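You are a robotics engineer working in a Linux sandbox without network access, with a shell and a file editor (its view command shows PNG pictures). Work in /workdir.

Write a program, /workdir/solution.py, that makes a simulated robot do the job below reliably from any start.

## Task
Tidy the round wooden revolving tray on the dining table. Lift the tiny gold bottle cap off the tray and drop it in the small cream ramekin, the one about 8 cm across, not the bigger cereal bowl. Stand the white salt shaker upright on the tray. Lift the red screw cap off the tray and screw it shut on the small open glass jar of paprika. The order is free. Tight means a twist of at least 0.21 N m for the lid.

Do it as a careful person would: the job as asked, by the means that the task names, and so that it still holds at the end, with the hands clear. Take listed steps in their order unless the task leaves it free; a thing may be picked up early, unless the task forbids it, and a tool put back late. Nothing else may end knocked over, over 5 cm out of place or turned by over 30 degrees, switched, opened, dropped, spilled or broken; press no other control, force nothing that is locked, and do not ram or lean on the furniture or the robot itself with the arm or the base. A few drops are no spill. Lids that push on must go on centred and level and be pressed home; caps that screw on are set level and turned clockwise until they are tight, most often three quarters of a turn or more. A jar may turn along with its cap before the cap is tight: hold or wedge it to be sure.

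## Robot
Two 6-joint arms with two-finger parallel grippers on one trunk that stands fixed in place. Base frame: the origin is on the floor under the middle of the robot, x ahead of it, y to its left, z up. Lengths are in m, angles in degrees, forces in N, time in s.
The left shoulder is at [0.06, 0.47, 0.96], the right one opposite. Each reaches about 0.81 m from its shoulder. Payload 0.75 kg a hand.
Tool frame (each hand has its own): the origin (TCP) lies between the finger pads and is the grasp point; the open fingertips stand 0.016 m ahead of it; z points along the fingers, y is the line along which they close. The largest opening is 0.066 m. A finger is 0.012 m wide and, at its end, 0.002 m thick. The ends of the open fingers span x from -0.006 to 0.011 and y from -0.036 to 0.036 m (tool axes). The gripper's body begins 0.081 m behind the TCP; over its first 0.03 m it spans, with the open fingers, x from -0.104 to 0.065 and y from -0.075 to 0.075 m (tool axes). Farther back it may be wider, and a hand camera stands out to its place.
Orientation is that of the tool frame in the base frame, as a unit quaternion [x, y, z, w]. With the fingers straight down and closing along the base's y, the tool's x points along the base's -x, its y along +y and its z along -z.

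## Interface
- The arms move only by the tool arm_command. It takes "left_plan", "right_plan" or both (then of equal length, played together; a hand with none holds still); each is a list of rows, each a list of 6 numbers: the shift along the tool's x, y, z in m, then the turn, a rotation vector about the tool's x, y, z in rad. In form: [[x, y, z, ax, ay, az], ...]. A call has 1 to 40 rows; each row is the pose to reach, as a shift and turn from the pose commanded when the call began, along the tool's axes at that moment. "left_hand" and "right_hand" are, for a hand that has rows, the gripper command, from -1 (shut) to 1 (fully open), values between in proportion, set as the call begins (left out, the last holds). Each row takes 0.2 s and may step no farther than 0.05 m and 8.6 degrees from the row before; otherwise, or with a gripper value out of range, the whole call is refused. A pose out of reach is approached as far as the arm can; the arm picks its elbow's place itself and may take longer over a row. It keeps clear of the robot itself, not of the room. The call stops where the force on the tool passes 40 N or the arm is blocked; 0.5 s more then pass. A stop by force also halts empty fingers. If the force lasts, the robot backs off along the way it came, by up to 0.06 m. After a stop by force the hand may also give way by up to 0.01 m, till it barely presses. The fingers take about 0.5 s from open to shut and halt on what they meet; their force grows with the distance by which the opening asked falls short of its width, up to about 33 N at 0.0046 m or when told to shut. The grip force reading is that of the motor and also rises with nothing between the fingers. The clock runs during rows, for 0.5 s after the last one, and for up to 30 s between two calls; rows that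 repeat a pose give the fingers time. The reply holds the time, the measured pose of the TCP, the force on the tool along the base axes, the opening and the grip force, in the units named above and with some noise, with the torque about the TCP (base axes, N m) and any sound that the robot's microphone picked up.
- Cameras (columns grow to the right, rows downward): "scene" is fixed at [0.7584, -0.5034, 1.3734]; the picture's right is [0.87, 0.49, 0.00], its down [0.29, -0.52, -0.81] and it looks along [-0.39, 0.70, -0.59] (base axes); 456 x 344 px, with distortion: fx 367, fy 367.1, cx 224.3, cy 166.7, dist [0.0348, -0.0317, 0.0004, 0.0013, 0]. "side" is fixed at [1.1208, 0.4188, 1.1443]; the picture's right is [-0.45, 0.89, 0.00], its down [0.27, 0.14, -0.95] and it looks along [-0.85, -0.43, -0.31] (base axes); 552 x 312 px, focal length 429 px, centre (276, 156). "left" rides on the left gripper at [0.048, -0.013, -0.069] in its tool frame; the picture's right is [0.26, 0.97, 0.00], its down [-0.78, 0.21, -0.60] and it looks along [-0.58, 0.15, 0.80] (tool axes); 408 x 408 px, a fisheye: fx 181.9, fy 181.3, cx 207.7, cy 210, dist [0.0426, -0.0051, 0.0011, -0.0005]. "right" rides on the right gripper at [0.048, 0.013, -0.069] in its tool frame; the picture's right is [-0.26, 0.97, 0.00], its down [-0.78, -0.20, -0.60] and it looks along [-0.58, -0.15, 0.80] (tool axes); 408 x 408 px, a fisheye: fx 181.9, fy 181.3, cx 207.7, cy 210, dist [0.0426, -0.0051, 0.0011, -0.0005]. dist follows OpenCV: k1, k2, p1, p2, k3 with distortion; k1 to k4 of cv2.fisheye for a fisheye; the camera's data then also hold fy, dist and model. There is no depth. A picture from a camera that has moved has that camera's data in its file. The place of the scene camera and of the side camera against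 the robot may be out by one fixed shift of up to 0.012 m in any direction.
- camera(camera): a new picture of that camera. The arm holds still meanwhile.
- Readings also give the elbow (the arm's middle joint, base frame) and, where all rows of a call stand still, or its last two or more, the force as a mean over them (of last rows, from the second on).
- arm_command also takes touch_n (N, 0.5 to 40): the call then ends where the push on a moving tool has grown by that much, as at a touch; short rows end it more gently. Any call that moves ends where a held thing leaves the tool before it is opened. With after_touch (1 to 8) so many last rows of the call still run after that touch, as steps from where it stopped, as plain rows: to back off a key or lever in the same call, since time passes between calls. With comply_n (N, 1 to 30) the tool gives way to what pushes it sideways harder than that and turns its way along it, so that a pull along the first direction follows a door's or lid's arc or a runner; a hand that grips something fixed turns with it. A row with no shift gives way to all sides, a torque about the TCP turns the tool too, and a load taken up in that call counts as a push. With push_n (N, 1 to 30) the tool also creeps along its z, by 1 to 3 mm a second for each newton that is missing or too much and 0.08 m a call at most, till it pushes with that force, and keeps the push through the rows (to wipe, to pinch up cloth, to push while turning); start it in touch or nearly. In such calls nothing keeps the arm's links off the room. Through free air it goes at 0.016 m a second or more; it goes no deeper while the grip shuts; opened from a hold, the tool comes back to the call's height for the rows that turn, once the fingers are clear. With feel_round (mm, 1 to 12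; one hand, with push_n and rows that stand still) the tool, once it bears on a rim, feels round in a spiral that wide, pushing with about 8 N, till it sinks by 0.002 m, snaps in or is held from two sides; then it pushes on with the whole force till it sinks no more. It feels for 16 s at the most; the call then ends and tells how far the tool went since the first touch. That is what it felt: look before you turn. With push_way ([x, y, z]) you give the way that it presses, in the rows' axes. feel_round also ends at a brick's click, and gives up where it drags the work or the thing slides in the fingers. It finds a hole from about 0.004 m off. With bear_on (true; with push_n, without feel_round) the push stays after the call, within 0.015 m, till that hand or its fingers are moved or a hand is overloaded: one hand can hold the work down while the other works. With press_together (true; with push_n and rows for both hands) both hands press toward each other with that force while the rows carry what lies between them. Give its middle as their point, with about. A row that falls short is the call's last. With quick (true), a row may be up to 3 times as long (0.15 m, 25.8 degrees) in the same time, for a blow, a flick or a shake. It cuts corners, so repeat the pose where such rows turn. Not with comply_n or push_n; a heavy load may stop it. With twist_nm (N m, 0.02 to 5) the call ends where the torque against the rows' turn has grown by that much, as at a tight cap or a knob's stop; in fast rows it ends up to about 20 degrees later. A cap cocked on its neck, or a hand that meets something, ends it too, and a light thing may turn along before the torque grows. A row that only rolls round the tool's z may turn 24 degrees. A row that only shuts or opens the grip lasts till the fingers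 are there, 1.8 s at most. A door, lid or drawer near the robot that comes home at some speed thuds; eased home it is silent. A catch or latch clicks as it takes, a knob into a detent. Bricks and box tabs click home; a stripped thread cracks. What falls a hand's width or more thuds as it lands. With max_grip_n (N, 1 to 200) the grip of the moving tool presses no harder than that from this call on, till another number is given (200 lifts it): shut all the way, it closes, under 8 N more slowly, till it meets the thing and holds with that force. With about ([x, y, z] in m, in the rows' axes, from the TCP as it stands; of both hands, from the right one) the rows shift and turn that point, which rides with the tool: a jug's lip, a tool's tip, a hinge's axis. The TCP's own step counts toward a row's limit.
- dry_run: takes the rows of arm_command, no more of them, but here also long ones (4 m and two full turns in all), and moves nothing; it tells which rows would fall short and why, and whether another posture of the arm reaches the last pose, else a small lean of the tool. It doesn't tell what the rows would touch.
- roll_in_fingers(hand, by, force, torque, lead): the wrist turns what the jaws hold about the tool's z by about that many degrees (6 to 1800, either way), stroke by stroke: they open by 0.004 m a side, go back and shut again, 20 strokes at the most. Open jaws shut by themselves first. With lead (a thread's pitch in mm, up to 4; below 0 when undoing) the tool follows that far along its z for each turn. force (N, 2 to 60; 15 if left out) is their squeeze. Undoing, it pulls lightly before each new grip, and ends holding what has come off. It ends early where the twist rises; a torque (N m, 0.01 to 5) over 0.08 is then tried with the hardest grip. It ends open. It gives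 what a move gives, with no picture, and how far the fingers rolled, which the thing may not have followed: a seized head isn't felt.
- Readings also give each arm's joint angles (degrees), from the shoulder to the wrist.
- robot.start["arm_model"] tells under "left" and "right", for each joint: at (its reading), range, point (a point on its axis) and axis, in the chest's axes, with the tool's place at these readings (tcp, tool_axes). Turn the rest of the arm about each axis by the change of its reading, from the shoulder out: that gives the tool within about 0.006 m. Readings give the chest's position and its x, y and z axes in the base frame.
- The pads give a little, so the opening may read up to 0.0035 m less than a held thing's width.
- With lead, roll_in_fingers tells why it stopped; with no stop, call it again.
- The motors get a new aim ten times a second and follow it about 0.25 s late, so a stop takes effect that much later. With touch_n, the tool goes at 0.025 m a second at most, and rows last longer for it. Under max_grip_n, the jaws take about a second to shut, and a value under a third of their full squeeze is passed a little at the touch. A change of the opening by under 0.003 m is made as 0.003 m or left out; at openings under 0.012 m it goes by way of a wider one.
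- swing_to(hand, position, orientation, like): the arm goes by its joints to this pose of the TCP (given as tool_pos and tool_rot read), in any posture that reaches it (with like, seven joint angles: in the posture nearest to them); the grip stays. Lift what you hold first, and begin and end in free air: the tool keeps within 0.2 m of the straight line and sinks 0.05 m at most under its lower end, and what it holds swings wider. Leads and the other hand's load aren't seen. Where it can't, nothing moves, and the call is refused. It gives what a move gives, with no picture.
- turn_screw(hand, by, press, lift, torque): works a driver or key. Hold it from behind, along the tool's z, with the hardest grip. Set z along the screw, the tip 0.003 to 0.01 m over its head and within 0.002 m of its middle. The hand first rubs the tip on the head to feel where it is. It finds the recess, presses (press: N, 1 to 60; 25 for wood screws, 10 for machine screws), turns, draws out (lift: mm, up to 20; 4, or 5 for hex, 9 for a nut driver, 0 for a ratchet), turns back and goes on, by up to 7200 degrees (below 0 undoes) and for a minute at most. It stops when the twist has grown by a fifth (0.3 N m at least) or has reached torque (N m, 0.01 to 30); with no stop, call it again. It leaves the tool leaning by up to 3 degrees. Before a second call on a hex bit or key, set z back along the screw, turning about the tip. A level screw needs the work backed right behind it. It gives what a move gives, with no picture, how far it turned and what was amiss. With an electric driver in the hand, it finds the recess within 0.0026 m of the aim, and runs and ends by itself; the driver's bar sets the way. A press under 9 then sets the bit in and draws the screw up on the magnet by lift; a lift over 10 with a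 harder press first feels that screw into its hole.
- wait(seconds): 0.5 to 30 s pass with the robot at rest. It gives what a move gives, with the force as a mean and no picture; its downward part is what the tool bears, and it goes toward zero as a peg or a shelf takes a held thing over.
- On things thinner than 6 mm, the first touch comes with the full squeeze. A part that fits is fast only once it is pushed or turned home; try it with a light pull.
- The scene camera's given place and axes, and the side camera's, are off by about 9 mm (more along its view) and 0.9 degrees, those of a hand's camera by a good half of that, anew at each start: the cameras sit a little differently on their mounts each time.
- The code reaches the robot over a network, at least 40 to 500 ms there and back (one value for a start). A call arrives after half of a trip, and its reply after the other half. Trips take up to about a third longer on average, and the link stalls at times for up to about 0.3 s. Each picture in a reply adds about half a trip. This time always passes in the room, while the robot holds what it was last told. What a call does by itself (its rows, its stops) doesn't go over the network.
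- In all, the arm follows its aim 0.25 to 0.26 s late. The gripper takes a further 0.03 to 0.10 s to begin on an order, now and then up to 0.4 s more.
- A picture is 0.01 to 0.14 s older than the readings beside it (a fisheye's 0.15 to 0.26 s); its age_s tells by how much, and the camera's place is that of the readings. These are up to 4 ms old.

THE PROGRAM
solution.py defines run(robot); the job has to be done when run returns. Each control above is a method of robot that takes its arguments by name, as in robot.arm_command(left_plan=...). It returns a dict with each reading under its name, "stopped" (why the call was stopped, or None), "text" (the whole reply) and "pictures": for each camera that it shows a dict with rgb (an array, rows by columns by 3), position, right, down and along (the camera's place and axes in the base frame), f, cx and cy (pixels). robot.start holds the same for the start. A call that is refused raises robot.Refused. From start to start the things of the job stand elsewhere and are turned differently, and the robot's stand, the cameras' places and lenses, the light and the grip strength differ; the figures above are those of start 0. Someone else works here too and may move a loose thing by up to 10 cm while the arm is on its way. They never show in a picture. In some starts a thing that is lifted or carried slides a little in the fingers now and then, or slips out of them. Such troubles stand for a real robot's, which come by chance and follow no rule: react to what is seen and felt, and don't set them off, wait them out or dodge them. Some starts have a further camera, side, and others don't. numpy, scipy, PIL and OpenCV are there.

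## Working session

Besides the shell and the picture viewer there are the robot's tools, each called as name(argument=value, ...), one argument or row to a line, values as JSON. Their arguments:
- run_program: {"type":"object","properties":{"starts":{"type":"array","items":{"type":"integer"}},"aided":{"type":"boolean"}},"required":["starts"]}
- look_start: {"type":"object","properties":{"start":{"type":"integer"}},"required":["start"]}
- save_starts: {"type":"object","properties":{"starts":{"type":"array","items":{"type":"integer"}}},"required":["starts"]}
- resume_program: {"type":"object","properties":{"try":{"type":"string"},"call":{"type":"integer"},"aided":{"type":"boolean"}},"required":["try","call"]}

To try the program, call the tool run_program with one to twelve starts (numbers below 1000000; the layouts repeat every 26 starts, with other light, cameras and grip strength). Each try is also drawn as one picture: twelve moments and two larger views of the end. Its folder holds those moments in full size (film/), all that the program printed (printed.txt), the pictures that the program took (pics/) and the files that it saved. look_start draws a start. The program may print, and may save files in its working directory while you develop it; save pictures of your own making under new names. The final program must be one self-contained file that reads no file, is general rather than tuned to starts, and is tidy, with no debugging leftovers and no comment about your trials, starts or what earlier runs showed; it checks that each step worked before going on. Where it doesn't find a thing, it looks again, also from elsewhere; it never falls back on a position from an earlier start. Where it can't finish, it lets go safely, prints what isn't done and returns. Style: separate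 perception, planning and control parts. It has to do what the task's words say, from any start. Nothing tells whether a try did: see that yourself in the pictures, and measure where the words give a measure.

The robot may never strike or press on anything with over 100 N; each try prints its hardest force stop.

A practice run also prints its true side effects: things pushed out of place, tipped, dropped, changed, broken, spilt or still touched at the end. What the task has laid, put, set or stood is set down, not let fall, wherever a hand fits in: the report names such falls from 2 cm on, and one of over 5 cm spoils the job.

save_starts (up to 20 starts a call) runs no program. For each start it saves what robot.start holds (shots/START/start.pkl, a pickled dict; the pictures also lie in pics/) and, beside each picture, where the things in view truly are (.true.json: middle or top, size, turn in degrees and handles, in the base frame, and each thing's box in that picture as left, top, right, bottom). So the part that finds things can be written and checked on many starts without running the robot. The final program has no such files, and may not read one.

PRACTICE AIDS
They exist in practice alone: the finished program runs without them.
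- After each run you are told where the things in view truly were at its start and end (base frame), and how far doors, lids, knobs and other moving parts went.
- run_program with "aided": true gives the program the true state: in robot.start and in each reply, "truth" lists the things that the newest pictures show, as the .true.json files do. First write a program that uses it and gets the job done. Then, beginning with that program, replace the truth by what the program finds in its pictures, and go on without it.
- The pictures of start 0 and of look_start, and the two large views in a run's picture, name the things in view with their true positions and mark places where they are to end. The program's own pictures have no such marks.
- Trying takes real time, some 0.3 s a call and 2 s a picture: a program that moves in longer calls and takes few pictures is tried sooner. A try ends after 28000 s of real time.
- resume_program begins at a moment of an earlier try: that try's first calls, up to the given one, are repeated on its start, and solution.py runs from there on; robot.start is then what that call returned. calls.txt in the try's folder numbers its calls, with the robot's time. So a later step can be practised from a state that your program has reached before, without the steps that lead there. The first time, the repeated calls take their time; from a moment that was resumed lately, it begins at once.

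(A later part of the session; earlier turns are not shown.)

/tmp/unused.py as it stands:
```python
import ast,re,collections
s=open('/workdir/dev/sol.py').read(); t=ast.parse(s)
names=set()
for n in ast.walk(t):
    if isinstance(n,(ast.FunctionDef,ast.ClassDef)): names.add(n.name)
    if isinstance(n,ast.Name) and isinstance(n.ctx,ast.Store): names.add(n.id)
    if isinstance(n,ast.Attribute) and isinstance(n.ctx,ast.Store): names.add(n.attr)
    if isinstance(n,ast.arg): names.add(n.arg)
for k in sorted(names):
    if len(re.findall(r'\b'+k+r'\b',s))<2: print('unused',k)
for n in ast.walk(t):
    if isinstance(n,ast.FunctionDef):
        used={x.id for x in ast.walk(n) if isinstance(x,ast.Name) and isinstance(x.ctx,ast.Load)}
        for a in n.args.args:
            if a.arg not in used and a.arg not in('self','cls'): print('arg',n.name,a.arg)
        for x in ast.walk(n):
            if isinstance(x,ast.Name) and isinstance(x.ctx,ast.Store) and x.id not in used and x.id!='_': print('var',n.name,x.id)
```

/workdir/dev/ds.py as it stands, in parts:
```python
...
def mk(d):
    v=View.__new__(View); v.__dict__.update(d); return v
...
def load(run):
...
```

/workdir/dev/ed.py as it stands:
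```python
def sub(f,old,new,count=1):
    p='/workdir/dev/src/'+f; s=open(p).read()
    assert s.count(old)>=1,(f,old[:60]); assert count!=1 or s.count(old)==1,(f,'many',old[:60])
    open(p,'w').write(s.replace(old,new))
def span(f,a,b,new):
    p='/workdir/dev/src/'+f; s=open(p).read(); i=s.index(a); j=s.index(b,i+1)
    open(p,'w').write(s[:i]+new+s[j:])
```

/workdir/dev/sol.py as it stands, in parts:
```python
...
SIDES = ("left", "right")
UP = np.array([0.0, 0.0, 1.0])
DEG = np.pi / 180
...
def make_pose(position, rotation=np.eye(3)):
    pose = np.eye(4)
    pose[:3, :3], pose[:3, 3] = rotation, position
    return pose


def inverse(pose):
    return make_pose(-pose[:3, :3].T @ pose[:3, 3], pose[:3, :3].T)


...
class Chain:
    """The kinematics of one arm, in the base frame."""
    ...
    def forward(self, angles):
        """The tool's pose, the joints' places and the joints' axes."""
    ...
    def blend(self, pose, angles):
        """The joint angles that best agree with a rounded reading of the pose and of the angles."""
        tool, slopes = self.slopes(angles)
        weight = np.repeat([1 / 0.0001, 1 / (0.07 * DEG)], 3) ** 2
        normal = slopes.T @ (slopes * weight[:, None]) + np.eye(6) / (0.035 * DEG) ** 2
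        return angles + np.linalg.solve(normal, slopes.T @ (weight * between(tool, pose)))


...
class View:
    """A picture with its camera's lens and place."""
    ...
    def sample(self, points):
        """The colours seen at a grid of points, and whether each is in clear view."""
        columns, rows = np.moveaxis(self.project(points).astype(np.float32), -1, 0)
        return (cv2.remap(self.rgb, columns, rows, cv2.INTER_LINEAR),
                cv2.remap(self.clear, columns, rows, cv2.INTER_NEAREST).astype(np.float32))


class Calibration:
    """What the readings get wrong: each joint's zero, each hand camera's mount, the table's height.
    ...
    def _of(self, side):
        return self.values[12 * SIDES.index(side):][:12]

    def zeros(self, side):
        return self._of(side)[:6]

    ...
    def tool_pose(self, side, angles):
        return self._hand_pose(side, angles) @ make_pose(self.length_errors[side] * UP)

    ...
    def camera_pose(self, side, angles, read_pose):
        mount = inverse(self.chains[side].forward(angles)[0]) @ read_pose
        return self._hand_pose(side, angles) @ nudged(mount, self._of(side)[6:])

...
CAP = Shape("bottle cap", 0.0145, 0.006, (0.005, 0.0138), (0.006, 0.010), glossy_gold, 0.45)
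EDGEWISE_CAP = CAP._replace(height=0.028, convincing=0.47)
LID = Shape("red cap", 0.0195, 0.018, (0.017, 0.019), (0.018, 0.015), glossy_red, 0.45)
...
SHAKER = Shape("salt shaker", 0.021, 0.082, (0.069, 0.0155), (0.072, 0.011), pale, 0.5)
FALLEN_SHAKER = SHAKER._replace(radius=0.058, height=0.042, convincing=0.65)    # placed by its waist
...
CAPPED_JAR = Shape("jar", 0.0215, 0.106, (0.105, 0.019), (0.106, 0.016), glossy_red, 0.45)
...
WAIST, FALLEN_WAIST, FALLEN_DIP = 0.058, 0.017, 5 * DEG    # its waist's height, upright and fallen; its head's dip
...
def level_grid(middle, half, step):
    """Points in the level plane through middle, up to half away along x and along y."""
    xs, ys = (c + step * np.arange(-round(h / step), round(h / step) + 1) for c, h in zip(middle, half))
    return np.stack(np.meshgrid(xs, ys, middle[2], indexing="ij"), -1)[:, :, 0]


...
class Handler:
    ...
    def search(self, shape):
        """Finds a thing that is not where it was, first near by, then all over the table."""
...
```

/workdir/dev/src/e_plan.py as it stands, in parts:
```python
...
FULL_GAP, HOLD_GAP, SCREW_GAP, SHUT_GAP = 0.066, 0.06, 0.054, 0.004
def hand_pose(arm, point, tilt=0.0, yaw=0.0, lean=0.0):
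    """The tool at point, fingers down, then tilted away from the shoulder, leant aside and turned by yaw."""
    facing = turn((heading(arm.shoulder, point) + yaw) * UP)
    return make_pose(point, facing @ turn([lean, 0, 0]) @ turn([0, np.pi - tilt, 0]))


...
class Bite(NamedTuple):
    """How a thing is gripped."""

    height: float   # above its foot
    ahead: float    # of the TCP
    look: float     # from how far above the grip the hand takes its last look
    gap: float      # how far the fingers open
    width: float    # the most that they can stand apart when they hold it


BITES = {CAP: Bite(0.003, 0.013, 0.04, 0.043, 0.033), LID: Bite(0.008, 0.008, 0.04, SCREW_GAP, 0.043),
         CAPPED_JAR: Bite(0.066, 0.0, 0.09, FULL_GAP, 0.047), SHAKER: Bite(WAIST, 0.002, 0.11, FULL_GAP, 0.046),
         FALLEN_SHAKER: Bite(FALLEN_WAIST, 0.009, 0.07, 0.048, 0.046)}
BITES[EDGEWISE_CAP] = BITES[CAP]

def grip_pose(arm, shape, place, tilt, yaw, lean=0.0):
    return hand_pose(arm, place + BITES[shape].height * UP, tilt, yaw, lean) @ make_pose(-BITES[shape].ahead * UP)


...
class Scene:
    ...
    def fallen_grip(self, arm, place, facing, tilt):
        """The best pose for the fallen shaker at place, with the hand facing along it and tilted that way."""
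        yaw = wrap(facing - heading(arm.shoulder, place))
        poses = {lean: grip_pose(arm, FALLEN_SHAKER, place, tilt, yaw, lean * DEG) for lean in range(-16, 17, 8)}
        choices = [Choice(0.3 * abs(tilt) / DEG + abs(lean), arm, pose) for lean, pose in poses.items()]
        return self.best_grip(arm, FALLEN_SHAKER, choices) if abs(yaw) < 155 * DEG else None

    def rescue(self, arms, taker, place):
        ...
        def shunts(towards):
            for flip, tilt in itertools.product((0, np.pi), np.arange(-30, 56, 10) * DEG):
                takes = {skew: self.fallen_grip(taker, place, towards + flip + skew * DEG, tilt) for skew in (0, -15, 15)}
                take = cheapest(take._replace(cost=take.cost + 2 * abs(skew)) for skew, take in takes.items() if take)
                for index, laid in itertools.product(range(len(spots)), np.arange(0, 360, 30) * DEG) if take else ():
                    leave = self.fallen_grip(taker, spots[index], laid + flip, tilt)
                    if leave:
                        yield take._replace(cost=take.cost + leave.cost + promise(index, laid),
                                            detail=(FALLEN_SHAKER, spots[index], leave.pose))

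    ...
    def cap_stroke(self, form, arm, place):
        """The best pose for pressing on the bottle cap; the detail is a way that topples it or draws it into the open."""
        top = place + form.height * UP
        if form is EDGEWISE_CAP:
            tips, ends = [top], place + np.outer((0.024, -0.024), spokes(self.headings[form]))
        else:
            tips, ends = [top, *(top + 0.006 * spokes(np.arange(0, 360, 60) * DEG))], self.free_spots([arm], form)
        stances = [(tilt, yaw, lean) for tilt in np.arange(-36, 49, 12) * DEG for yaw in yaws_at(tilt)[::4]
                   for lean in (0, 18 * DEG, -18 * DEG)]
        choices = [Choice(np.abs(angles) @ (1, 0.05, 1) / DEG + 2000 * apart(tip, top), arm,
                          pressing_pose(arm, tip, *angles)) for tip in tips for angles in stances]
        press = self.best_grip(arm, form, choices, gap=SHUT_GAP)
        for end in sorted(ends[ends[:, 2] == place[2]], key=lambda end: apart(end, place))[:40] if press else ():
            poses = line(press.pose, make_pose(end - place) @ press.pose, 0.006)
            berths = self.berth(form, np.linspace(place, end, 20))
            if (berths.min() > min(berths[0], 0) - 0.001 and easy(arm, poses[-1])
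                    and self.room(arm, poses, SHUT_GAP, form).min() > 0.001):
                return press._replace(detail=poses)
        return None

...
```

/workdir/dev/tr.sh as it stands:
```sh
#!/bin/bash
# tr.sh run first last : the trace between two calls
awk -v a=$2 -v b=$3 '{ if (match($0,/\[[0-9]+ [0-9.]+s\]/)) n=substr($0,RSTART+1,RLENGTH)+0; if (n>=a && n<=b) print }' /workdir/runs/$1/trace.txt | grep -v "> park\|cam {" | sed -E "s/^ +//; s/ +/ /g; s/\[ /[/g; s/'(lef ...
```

View /tmp/tips.png

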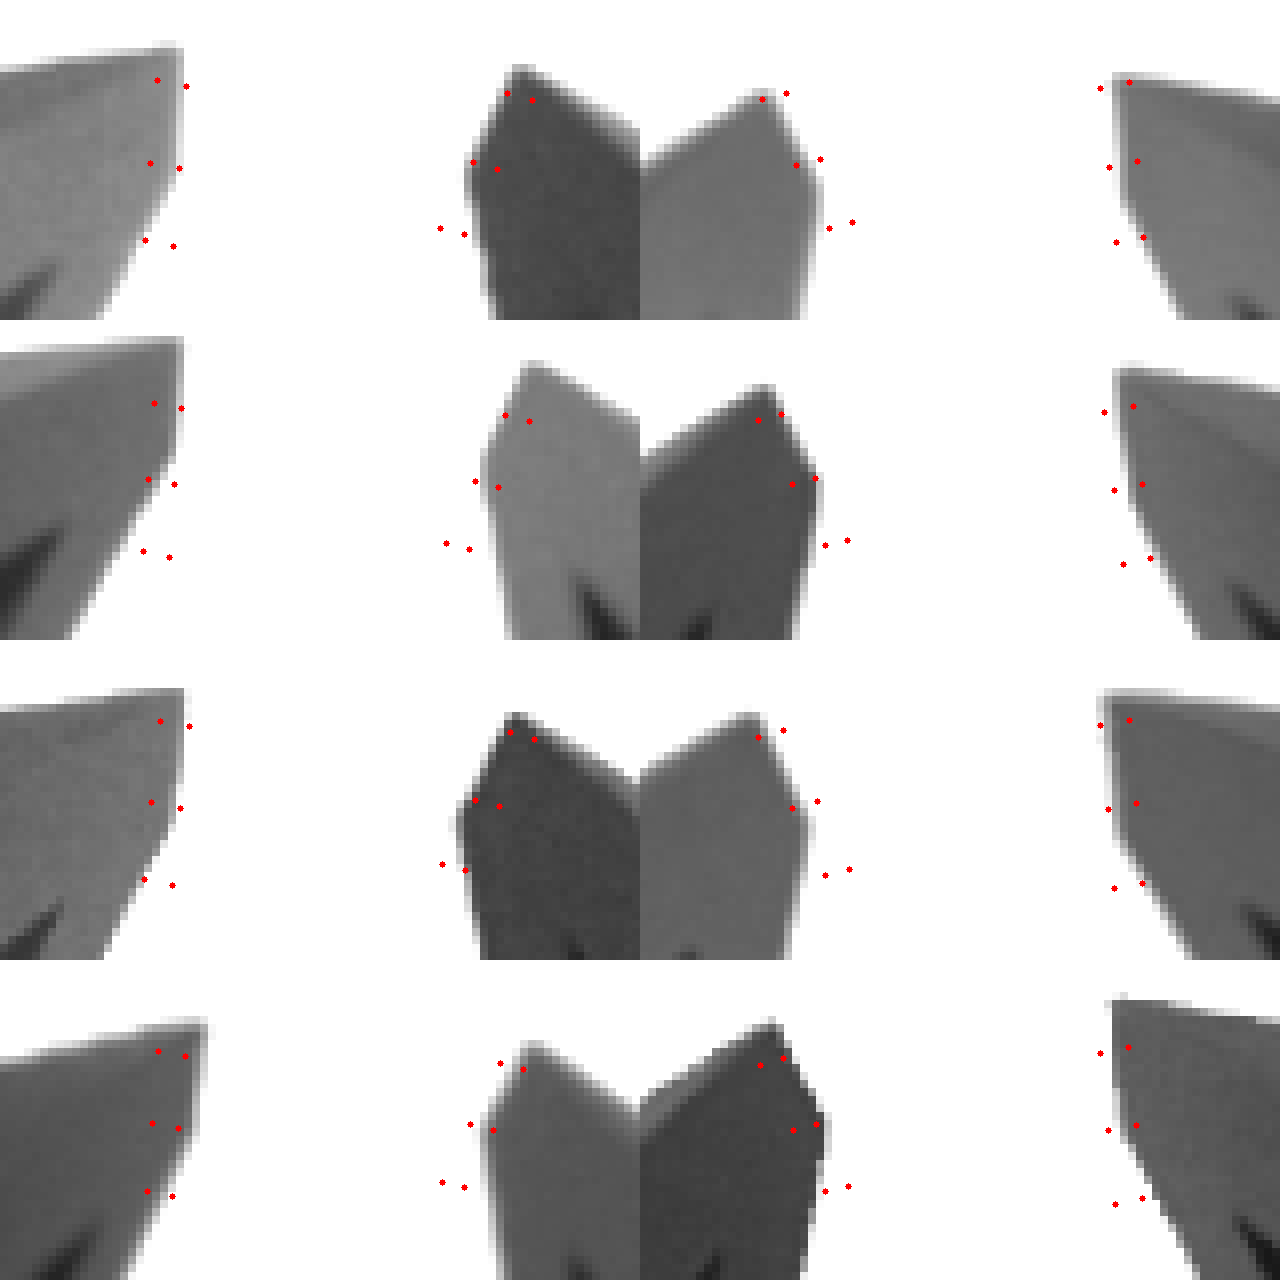

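```bash
cd /workdir; cat > /tmp/tips2.py <<'E'
import sys,glob,os; sys.path.insert(0,'/workdir/dev')
from ds import *
rows=[]
for d in sorted(glob.glob('/workdir/runs/0[34]*/log.pkl')):
    run=d.split('/')[-2]
    try:
        D=pickle.load(open(d,'rb')); log=D['log']; st=dict(log[0][2]); chest=np.array(st['chest position'])
        cal=Calibration({s:Chain(st['arm_model'][s],chest) for s in SIDES}); cal.values=D['values']
    except Exception as e: continue
    if not np.any(cal.values): continue
    per={s:[] for s in SIDES}
    for i,(n,kw,r) in enumerate(log[:38]):
        st.update(r)
        if n=='camera' and kw['camera'] in SIDES:
            s=kw['camera']; ch=cal.chains[s]; q=ch.blend(make_pose(st[s+'_tool_pos'],Rotation.from_quat(st[s+'_tool_rot']).as_matrix()),np.array(st[s+'_joint angles'])[ch.index]*DEG)
            v=View(r['pictures'][s]); raw=inverse(ch.forward(q)[0])@v.pose; fit=inverse(cal.tool_pose(s,q))@cal.camera_pose(s,q,v.pose)
            per[s].append((v,raw,fit,st[s+'_finger_gap']))
    ex=D['extra'][-1][1]
    missed=os.path.exists(f'/workdir/runs/{run}/trace.txt') and 'missed the bottle cap' in open(f'/workdir/runs/{run}/trace.txt').read()
    for s in SIDES:
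        if len(per[s])<9: continue
        v,raw,fit,gap=per[s][0]
        rows.append(dict(run=run,side=s,rgb=np.array([p[0].rgb[100:260,80:340] for p in per[s]]),view={k:x for k,x in v.__dict__.items() if k not in('rgb','clear')},raw=raw,fit=fit,gap=gap,length=ex.get(s,0),missed=missed,vals=cal._of(s).copy()))
pickle.dump(rows,open('/tmp/tips.pkl','wb')); print(len(rows))
E
time python3 /tmp/tips2.py
cat > /tmp/tips3.py <<'E'
import sys; sys.path.insert(0,'/workdir/dev')
from ds import *
rows=pickle.load(open('/tmp/tips.pkl','rb'))
def view(r,key):
    m=np.zeros((408,408,3),np.uint8); m[100:260,80:340]=np.sort(r['rgb'].max(-1),0)[-2][...,None]
    return mk(dict(r['view'],rgb=m,clear=np.ones((408,408),np.uint8),pose=r[key]))
def corners(r,key):
    v=view(r,key); out=[]
    for sg in (-1,1):
        g=level_grid(np.array([0.003,sg*r['gap']/2,0.016]),(0.022,0.016),0.0002); a=v.sample(g)[0][...,0].astype(float)
        lo,hi=np.percentile(a,(10,85)); m=a<(lo+hi)/2
        p=g[m]; k=(p[:,0]*1-sg*p[:,1]*1).argmax(); out.append(p[k,:2]-(0,sg*r['gap']/2))
    return np.array(out)*1000
if __name__=='__main__':
  for s in SIDES:
    R=[r for r in rows if r['side']==s]
    for key in ('raw','fit'):
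        C=np.array([corners(r,key).ravel() for r in R]); print(s,key,len(R),'mean',C.mean(0),'sd',C.std(0),'med',np.median(C,0))
    L=np.array([r['length'] for r in R])*1000; print(' length',L[L!=0].mean(),L[L!=0].std())
    print(' vals mean',(np.mean([r['vals'] for r in R],0)*np.r_[[1/DEG]*6,[1000]*3,[1/DEG]*3]),'sd',(np.std([r['vals'] for r in R],0)*np.r_[[1/DEG]*6,[1000]*3,[1/DEG]*3]))
    for r in R:
        if r['missed']: print('  missed',r['run'],corners(r,'fit').ravel(),round(r['length']*1000,1))
E
python3 /tmp/tips3.py
```

```text
184
left raw 92 mean [ 9.95 -0.    8.95 -1.77] sd [5.4  4.15 4.34 3.58] med [ 9.8  0.2  9.6 -2.1]
left fit 92 mean [9.05 0.99 7.94 0.67] sd [3.53 2.85 1.01 0.91] med [8.  0.2 7.8 0.8]
 length 0.5721656660810095 1.7318705223295972
 vals mean [ 0.01  0.19 -0.13 -0.01  0.12  0.5   0.11  1.42 -1.75 -0.1  -0.08 -0.02] sd [0.87 0.34 0.36 2.1  1.13 2.15 4.38 2.63 4.67 0.25 0.28 0.07]
  missed 031_start6 [19.  11.2  9.   0.4] 0.0
  missed 041_start214 [8.8 1.2 8.4 1.6] 0.0
  missed 041_start215 [ 7.2 -0.6  7.4  0. ] 8.2
  missed 044_start217 [ 8.4 -0.4  8.  -0.4] 0.7
  missed 044_start224 [11.2 -0.4 10.8  0. ] 0.0
right raw 92 mean [ 9.91  0.5  10.13  0.26] sd [4.7  4.26 4.89 4.37] med [9.5 0.  9.6 0.5]
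right fit 92 mean [ 7.85 -0.03  8.84  0.86] sd [1.28 1.23 3.64 2.72] med [7.8 0.  8.  1. ]
 length -0.14156071921377214 2.0863649813601635
 vals mean [-0.18  0.14 -0.01  0.37 -0.07  0.04 -1.12  0.29 -0.33 -0.03 -0.08 -0.  ] sd [1.04 0.32 0.34 3.09 1.37 1.88 3.79 2.39 4.43 0.29 0.27 0.06]
  missed 031_start6 [ 9.4  1.2 10.   0.2] 0.1
  missed 041_start214 [8.8 0.8 9.6 1.4] -0.4
  missed 041_start215 [ 7.2 -2.   7.4  4. ] 0.0
  missed 044_start217 [ 6.6 -1.2  6.6  0.8] 0.0
  missed 044_start224 [8.4 0.4 8.8 1.2] -0.1
real	0m7.468s
user	0m3.569s
sys	0m2.389s
```

```bash
cd /workdir; cat > /tmp/off.py <<'E'
import re,glob,numpy as np
out=[]
for f in sorted(glob.glob('/workdir/runs/0[2-4]*/trace.txt')):
    pin=None
    for l in open(f):
        m=re.search(r'pinpoint\((bottle cap|red cap).*-> \[(.*)\]',l)
        if m: pin=(m[1],np.array(m[2].split(),float))
        m=re.search(r"_hand': -1.0\} ([lr]) p\[(.*?)\] t(-?\d+) y(-?\d+) l(-?\d+).* g([\d.]+)",l)
        if m and pin:
            p=np.array(m[2].split(),float); t,y=np.radians([float(m[3]),float(m[4])]); sh=np.array([60,470 if m[1]=='l' else -470])
            h=np.arctan2(*(p[:2]-sh)[::-1])+y; fw=np.array([np.cos(h),np.sin(h),0]); z=np.sin(t)*fw-np.cos(t)*np.array([0,0,1]); x=-np.cos(t)*fw-np.sin(t)*np.array([0,0,1])
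            c=pin[1]+(0,0,3 if pin[0][0]=='b' else 8)-p
            out.append((pin[0],f.split('/')[-2],c@x,c@np.cross(z,x),c@z,float(m[6]),np.degrees(t))); pin=None
for k in ('bottle cap','red cap'):
    A=np.array([o[2:] for o in out if o[0]==k]); print(k,len(A),'mean',A.mean(0).round(1),'sd',A.std(0).round(1))
    for lo,hi in ((-9,-4),(-4,-3),(-3,-2),(-2,-1),(-1,0),(0,1),(1,2),(2,3),(3,9)):
        B=A[(A[:,0]>=lo)&(A[:,0]<hi)]; print('  x',lo,hi,len(B),'miss',(B[:,3]<15).sum(),'gaps',np.percentile(B[B[:,3]>15,3],(0,50,100)).round(1) if (B[:,3]>15).any() else '')
    for o in out:
        if o[0]==k and o[5]<(22 if k[0]=='b' else 30): print('   ',o[1],np.round(o[2:],1))
E
python3 /tmp/off.py
```

```text
bottle cap 133 mean [ 0.2 -0.  14.8 25.3  3.2] sd [ 1.4  1.   1.4  4.7 18. ]
  x -9 -4 0 miss 0 gaps 
  x -4 -3 1 miss 0 gaps [27.2 27.2 27.2]
  x -3 -2 9 miss 3 gaps [25.5 26.6 27.6]
  x -2 -1 15 miss 0 gaps [25.5 25.9 27.5]
  x -1 0 41 miss 0 gaps [25.4 25.8 27.6]
  x 0 1 35 miss 1 gaps [25.5 25.9 27.7]
  x 1 2 21 miss 1 gaps [25.5 25.9 27.4]
  x 2 3 5 miss 0 gaps [25.5 27.3 27.7]
  x 3 9 6 miss 0 gaps [25.5 25.5 27.4]
    031_start6 [-3.  -0.2 12.3  0.  -1. ]
    041_start214 [-2.2  0.8 12.8  0.  -0. ]
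    041_start215 [ 2.   3.6 19.  13.1  0. ]
    044_start217 [-2.1  2.1 13.7  0.   3. ]
    044_start224 [ 0.   0.7 14.4  0.   6. ]
red cap 88 mean [ 0.3  0.1  9.2 37.8  5.4] sd [1.3 0.8 0.7 0.3 7.3]
  x -9 -4 1 miss 0 gaps [36.6 36.6 36.6]
  x -4 -3 0 miss 0 gaps 
  x -3 -2 3 miss 0 gaps [37.4 38.  38. ]
  x -2 -1 7 miss 0 gaps [37.2 37.8 38.1]
  x -1 0 30 miss 0 gaps [37.2 37.9 38.1]
  x 0 1 19 miss 0 gaps [37.2 38.  38.2]
  x 1 2 21 miss 0 gaps [37.4 38.  38.2]
  x 2 3 6 miss 0 gaps [37.8 37.8 38.1]
  x 3 9 1 miss 0 gaps [37.4 37.4 37.4]
```

```bash
cd /workdir; dev/tr.sh 044_start224 113 300 110 | grep -v "^\[" | grep -v "ramekin) ->" | head -120
```

```text
= look_round -> True
= cap_shows_in([394. 41. 0.]) -> False
= cap_in_ramekin -> False
> look_round(bottle cap)
= best_place(bottle cap) -> ([361.6 13.9 0. ] 0.353) err [-7.4 -3.1]
= best_place(bottle cap) -> ([361.6 13.9 0. ] 0.278) err [-7.4 -3.1]
= best_place(bottle cap) -> ([360.6 14.9 0. ] 0.214) err [-8.4 -2.1]
= look_round -> False
> look_round(bottle cap)
= best_side_place(bottle cap [394.8 -20.9 0. ] 0.160) -> ([363.8 12.1 0. ] 0.373)
= best_side_place(bottle cap [394.8 -20.9 0. ] 0.160) -> ([274.8 -169.9 0. ] 0.412)
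= best_side_place(bottle cap [394.8 -20.9 0. ] 0.160) -> ([360.8 17.1 0. ] 0.361)
= look_round -> False
> fetch(bottle cap 42)
> choose([395.6 -22.1 0. ])
= choose -> Choice(37 right t3 y50)
> pick(bottle cap)
> approach(bottle cap)
> choose([395.6 -22.1 0. ])
= choose -> Choice(37 right t3 y50)
= best_place(bottle cap) -> ([361.6 13.9 0. ] 0.395) err [-7.4 -3.1]
> search(bottle cap)
> look_round(bottle cap)
= best_place(bottle cap) -> ([360.6 14.9 0. ] 0.373) err [-8.4 -2.1]
= best_place(bottle cap) -> ([361.6 13.9 0. ] 0.269) err [-7.4 -3.1]
= best_place(bottle cap) -> ([360.6 14.9 0. ] 0.219) err [-8.4 -2.1]
= look_round -> False
> survey_shots()
= survey_shots -> .
= best_place(bottle cap) -> ([360. 14. 0.] 0.226) err [-9. -3.]
> look_round(bottle cap)
= best_place(bottle cap) -> ([362. 13. 0.] 0.220) err [-7. -4.]
= best_place(bottle cap) -> ([363. 12. 0.] 0.378) err [-6. -5.]
= look_round -> True
> choose([363. 12. 0.])
= choose -> Choice(77 left t42 y-51)
= best_place(bottle cap) -> ([284. 56. 0.] 0.285) err [-85. 39.]
> search(bottle cap)
> look_round(bottle cap)
= best_place(bottle cap) -> ([360. 13. 0.] 0.204) err [-9. -4.]
= best_place(bottle cap) -> ([363. 12. 0.] 0.368) err [-6. -5.]
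= look_round -> True
> choose([363. 12. 0.])
= choose -> Choice(77 left t42 y-51)
= best_place(bottle cap) -> ([284. 56. 0.] 0.348) err [-85. 39.]
> search(bottle cap)
> look_round(bottle cap)
= best_place(bottle cap) -> ([243. -41. 0.] 0.237) err [-126. -58.]
= best_place(bottle cap) -> ([362. 12. 0.] 0.304) err [-7. -5.]
= look_round -> True
> choose([362. 12. 0.])
= choose -> Choice(77 left t42 y-51)
= best_place(bottle cap) -> ([284. 55. 0.] 0.316) err [-85. 38.]
> search(bottle cap)
> look_round(bottle cap)
= best_place(bottle cap) -> ([362. 13. 0.] 0.154) err [-7. -4.]
= best_place(bottle cap) -> ([363. 12. 0.] 0.343) err [-6. -5.]
= look_round -> True
> choose([363. 12. 0.])
= choose -> Choice(77 left t42 y-51)
= best_place(bottle cap) -> ([252. 24. 0.] 0.260) err [-117. 7.]
> search(bottle cap)
> look_round(bottle cap)
= best_place(bottle cap) -> ([243. -40. 0.] 0.181) err [-126. -57.]
= best_place(bottle cap) -> ([363. 12. 0.] 0.374) err [-6. -5.]
= look_round -> True
> choose([363. 12. 0.])
= choose -> Choice(77 left t42 y-51)
= best_place(bottle cap) -> ([252. 24. 0.] 0.262) err [-117. 7.]
> search(bottle cap)
> look_round(bottle cap)
= best_place(bottle cap) -> ([362. 13. 0.] 0.193) err [-7. -4.]
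= best_place(bottle cap) -> ([362. 12. 0.] 0.373) err [-7. -5.]
= look_round -> True
TROUBLE in approach(bottle cap): the bottle cap is not found twice in one place
> let_go()
> drop_cap()
> cap_in_ramekin()
> search(ramekin)
> look_round(ramekin)
= look_round -> True
= cap_shows_in([394. 41. 0.]) -> False
= cap_in_ramekin -> False
> look_round(bottle cap)
= best_place(bottle cap) -> ([360. 13. 0.] 0.229) err [-9. -4.]
= best_place(bottle cap) -> ([362. 12. 0.] 0.320) err [-7. -5.]
= look_round -> True
> fetch(bottle cap 42)
> choose([362. 12. 0.])
= choose -> Choice(77 left t42 y-51)
> pick(bottle cap)
> approach(bottle cap)
> choose([362. 12. 0.])
= choose -> Choice(77 left t42 y-51)
= best_place(bottle cap) -> ([251. 24. 0.] 0.260) err [-118. 7.]
> search(bottle cap)
> look_round(bottle cap)
= best_place(bottle cap) -> ([243. -40. 0.] 0.228) err [-126. -57.]
= best_place(bottle cap) -> ([362. 12. 0.] 0.361) err [-7. -5.]
= look_round -> True
> choose([362. 12. 0.])
= choose -> Choice(77 left t42 y-51)
= best_place(bottle cap) -> ([285. 55. 0.] 0.291) err [-84. 38.]
> search(bottle cap)
> look_round(bottle cap)
= best_place(bottle cap) -> ([362. 13. 0.] 0.167) err [-7. -4.]
= best_place(bottle cap) -> ([362. 12. 0.] 0.350) err [-7. -5.]
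= look_round -> True
> choose([362. 12. 0.])
= choose -> Choice(77 left t42 y-51)
= best_place(bottle cap) -> ([252. 24. 0.] 0.270) err [-117. 7.]
> search(bottle cap)
> look_round(bottle cap)
= best_place(bottle cap) -> ([362. 13. 0.] 0.186) err [-7. -4.]
= best_place(bottle cap) -> ([362. 12. 0.] 0.337) err [-7. -5.]
= look_round -> True
> choose([362. 12. 0.])
= choose -> Choice(77 left t42 y-51)
= best_place(bottle cap) -> ([285. 55. 0.] 0.307) err [-84. 38.]
> search(bottle cap)
```

```bash
cd /workdir; cp -r dev/src dev/src_044; grep -n "\.ahead" dev/src/*.py dev/*.py | grep -v "^dev/sol\|devsol"; cat dev/ed.py; cat > /tmp/e1.py <<'E'
from ed import *
sub('e_plan.py','''    height: float   # above its foot
    ahead: float    # of the TCP
''','''    height: float   # of the point that is gripped, above its foot
    point: tuple    # where that point lies in the tool frame; the very ends of the fingers stand off toward +x
''')
span('e_plan.py','BITES = {CAP','BITES[EDGEWISE_CAP]','''BITES = {CAP: Bite(0.003, (0.003, 0, 0.013), 0.04, 0.043, 0.033),
         LID: Bite(0.008, (0, 0, 0.008), 0.04, SCREW_GAP, 0.043),
         CAPPED_JAR: Bite(0.066, (0, 0, 0), 0.09, FULL_GAP, 0.047),
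         SHAKER: Bite(WAIST, (0, 0, 0.002), 0.11, FULL_GAP, 0.046),
         FALLEN_SHAKER: Bite(FALLEN_WAIST, (0, 0, 0.009), 0.07, 0.048, 0.046)}
''')
sub('e_plan.py','''    return hand_pose(arm, place + BITES[shape].height * UP, tilt, yaw, lean) @ make_pose(-BITES[shape].ahead * UP)''',
'''    bite = BITES[shape]
    return hand_pose(arm, place + bite.height * UP, tilt, yaw, lean) @ make_pose(np.negative(bite.point))''')
E
PYTHONPATH=/workdir/dev:$PYTHONPATH python3 /tmp/e1.py; sed -n 165,195p dev/src/e_plan.py; awk 'length>120 {print FILENAME": "FNR": "length}' dev/src/*.py; cat dev/build.sh; cat dev/devsol.py; cat dev/verdict.py
```

```text
dev/src/e_plan.py:190:    return hand_pose(arm, place + BITES[shape].height * UP, tilt, yaw, lean) @ make_pose(-BITES[shape].ahead * UP)
def sub(f,old,new,count=1):
    p='/workdir/dev/src/'+f; s=open(p).read()
    assert s.count(old)>=1,(f,old[:60]); assert count!=1 or s.count(old)==1,(f,'many',old[:60])
    open(p,'w').write(s.replace(old,new))
def span(f,a,b,new):
    p='/workdir/dev/src/'+f; s=open(p).read(); i=s.index(a); j=s.index(b,i+1)
    open(p,'w').write(s[:i]+new+s[j:])
def hand_room(arm, poses, gap, points):
    """For each pose, how far the hand stays from the points."""
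    poses = np.array(poses)
    local = (points - poses[:, None, :3, 3]) @ poses[:, :3, :3]
    rooms = [np.linalg.norm(local - np.clip(local, *box), axis=-1).min(1) for box in hand_boxes(arm, gap)]
    return np.min(rooms, axis=0)


class Bite(NamedTuple):
    """How a thing is gripped."""

    height: float   # of the point that is gripped, above its foot
    point: tuple    # where that point lies in the tool frame; the very ends of the fingers stand off toward +x
    look: float     # from how far above the grip the hand takes its last look
    gap: float      # how far the fingers open
    width: float    # the most that they can stand apart when they hold it


BITES = {CAP: Bite(0.003, (0.003, 0, 0.013), 0.04, 0.043, 0.033),
         LID: Bite(0.008, (0, 0, 0.008), 0.04, SCREW_GAP, 0.043),
         CAPPED_JAR: Bite(0.066, (0, 0, 0), 0.09, FULL_GAP, 0.047),
         SHAKER: Bite(WAIST, (0, 0, 0.002), 0.11, FULL_GAP, 0.046),
         FALLEN_SHAKER: Bite(FALLEN_WAIST, (0, 0, 0.009), 0.07, 0.048, 0.046)}
BITES[EDGEWISE_CAP] = BITES[CAP]


def grip_pose(arm, shape, place, tilt, yaw, lean=0.0):
    bite = BITES[shape]
    return hand_pose(arm, place + bite.height * UP, tilt, yaw, lean) @ make_pose(np.negative(bite.point))


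dev/src/e_plan.py: 522: 122
dev/src/e_plan.py: 599: 122
#!/bin/bash
cd /workdir/dev; cat src/*.py > sol.py; python3 -c "import sol"
import sys; sys.path.insert(0,'/workdir/dev')
import sol, tracer
def run(robot):
    tracer.traced(sol,robot)
"""dev: last true places seen in an aided run, and the lid's turn and twist"""
import pickle,sys,glob,re,numpy as np
for d in sorted(glob.glob('/workdir/runs/%s_*'%sys.argv[1])):
    try: L=pickle.load(open(d+'/log.pkl','rb'))['log']
    except Exception: continue
    T={}; F={}
    for n,kw,r in L:
        for t in r.get('truth') or []: T[t['name']]=t; F.setdefault(t['name'],t)
    c=lambda n,D=T: np.array(D[n].get('centre',D[n].get('top')))*1000
    tr=open(d+'/trace.txt').read(); i=tr.rfind('> screw('); tw=[float(x) for x in re.findall(r' T(-?[\d.]+) g',tr[i:tr.find('> let_go',i)])] if i>=0 else [0]
    print(d[-12:],'lid dz%.0f off%.0f'%(c('lid')[2]-c('spice jar')[2],np.hypot(*(c('lid')-c('spice jar'))[:2])),'turn %.0f'%((F['spice jar']['yaw']*0+T['lid']['yaw']-T['spice jar']['yaw'])%360),'twist %.2f'%max(tw),
      '| jar moved %.0f'%np.hypot(*(c('spice jar')-c('spice jar',F))[:2]),'| cap off%.0f z%.0f'%(np.hypot(*(c('bottle cap')-c('ramekin'))[:2]),c('bottle cap')[2]),
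      '| shaker off%.0f z%.0f'%(np.hypot(*(c('salt shaker')-c('middle of the revolving tray'))[:2]),c('salt shaker')[2]))
    if len(sys.argv)>2:
        seg=tr[i:tr.find('> let_go',i)]; Q=[(int(y),float(t)) for y,t in re.findall(r'arm[12] +[lr] p\[[^\]]+\] t-?\d+ y(-?\d+) .* T(-?[\d.]+) g3',seg)]
        print('     ',' '.join('%d:%.2f'%(y-Q[-1][0],t) for y,t in Q[-10:]))
```

```bash
cd /workdir; cat > /tmp/e2.py <<'E'
from ed import *
sub('e_plan.py','''                takes = {skew: self.fallen_grip(taker, place, towards + flip + skew * DEG, tilt) for skew in (0, -15, 15)}
''','''                facing = towards + flip
                takes = {skew: self.fallen_grip(taker, place, facing + skew * DEG, tilt) for skew in (0, -15, 15)}
''')
sub('e_plan.py','''"""The best pose for pressing on the bottle cap; the detail is a way that topples it or draws it into the open."""''','''"""The best pose for pressing on the bottle cap; the detail is a way that topples it or draws it clear."""''')
E
PYTHONPATH=/workdir/dev:$PYTHONPATH python3 /tmp/e2.py; dev/build.sh; awk 'length>120' dev/sol.py; python3 /tmp/unused.py 2>&1 | tail -5; cp dev/devsol.py solution.py
```

```text
unused run
```

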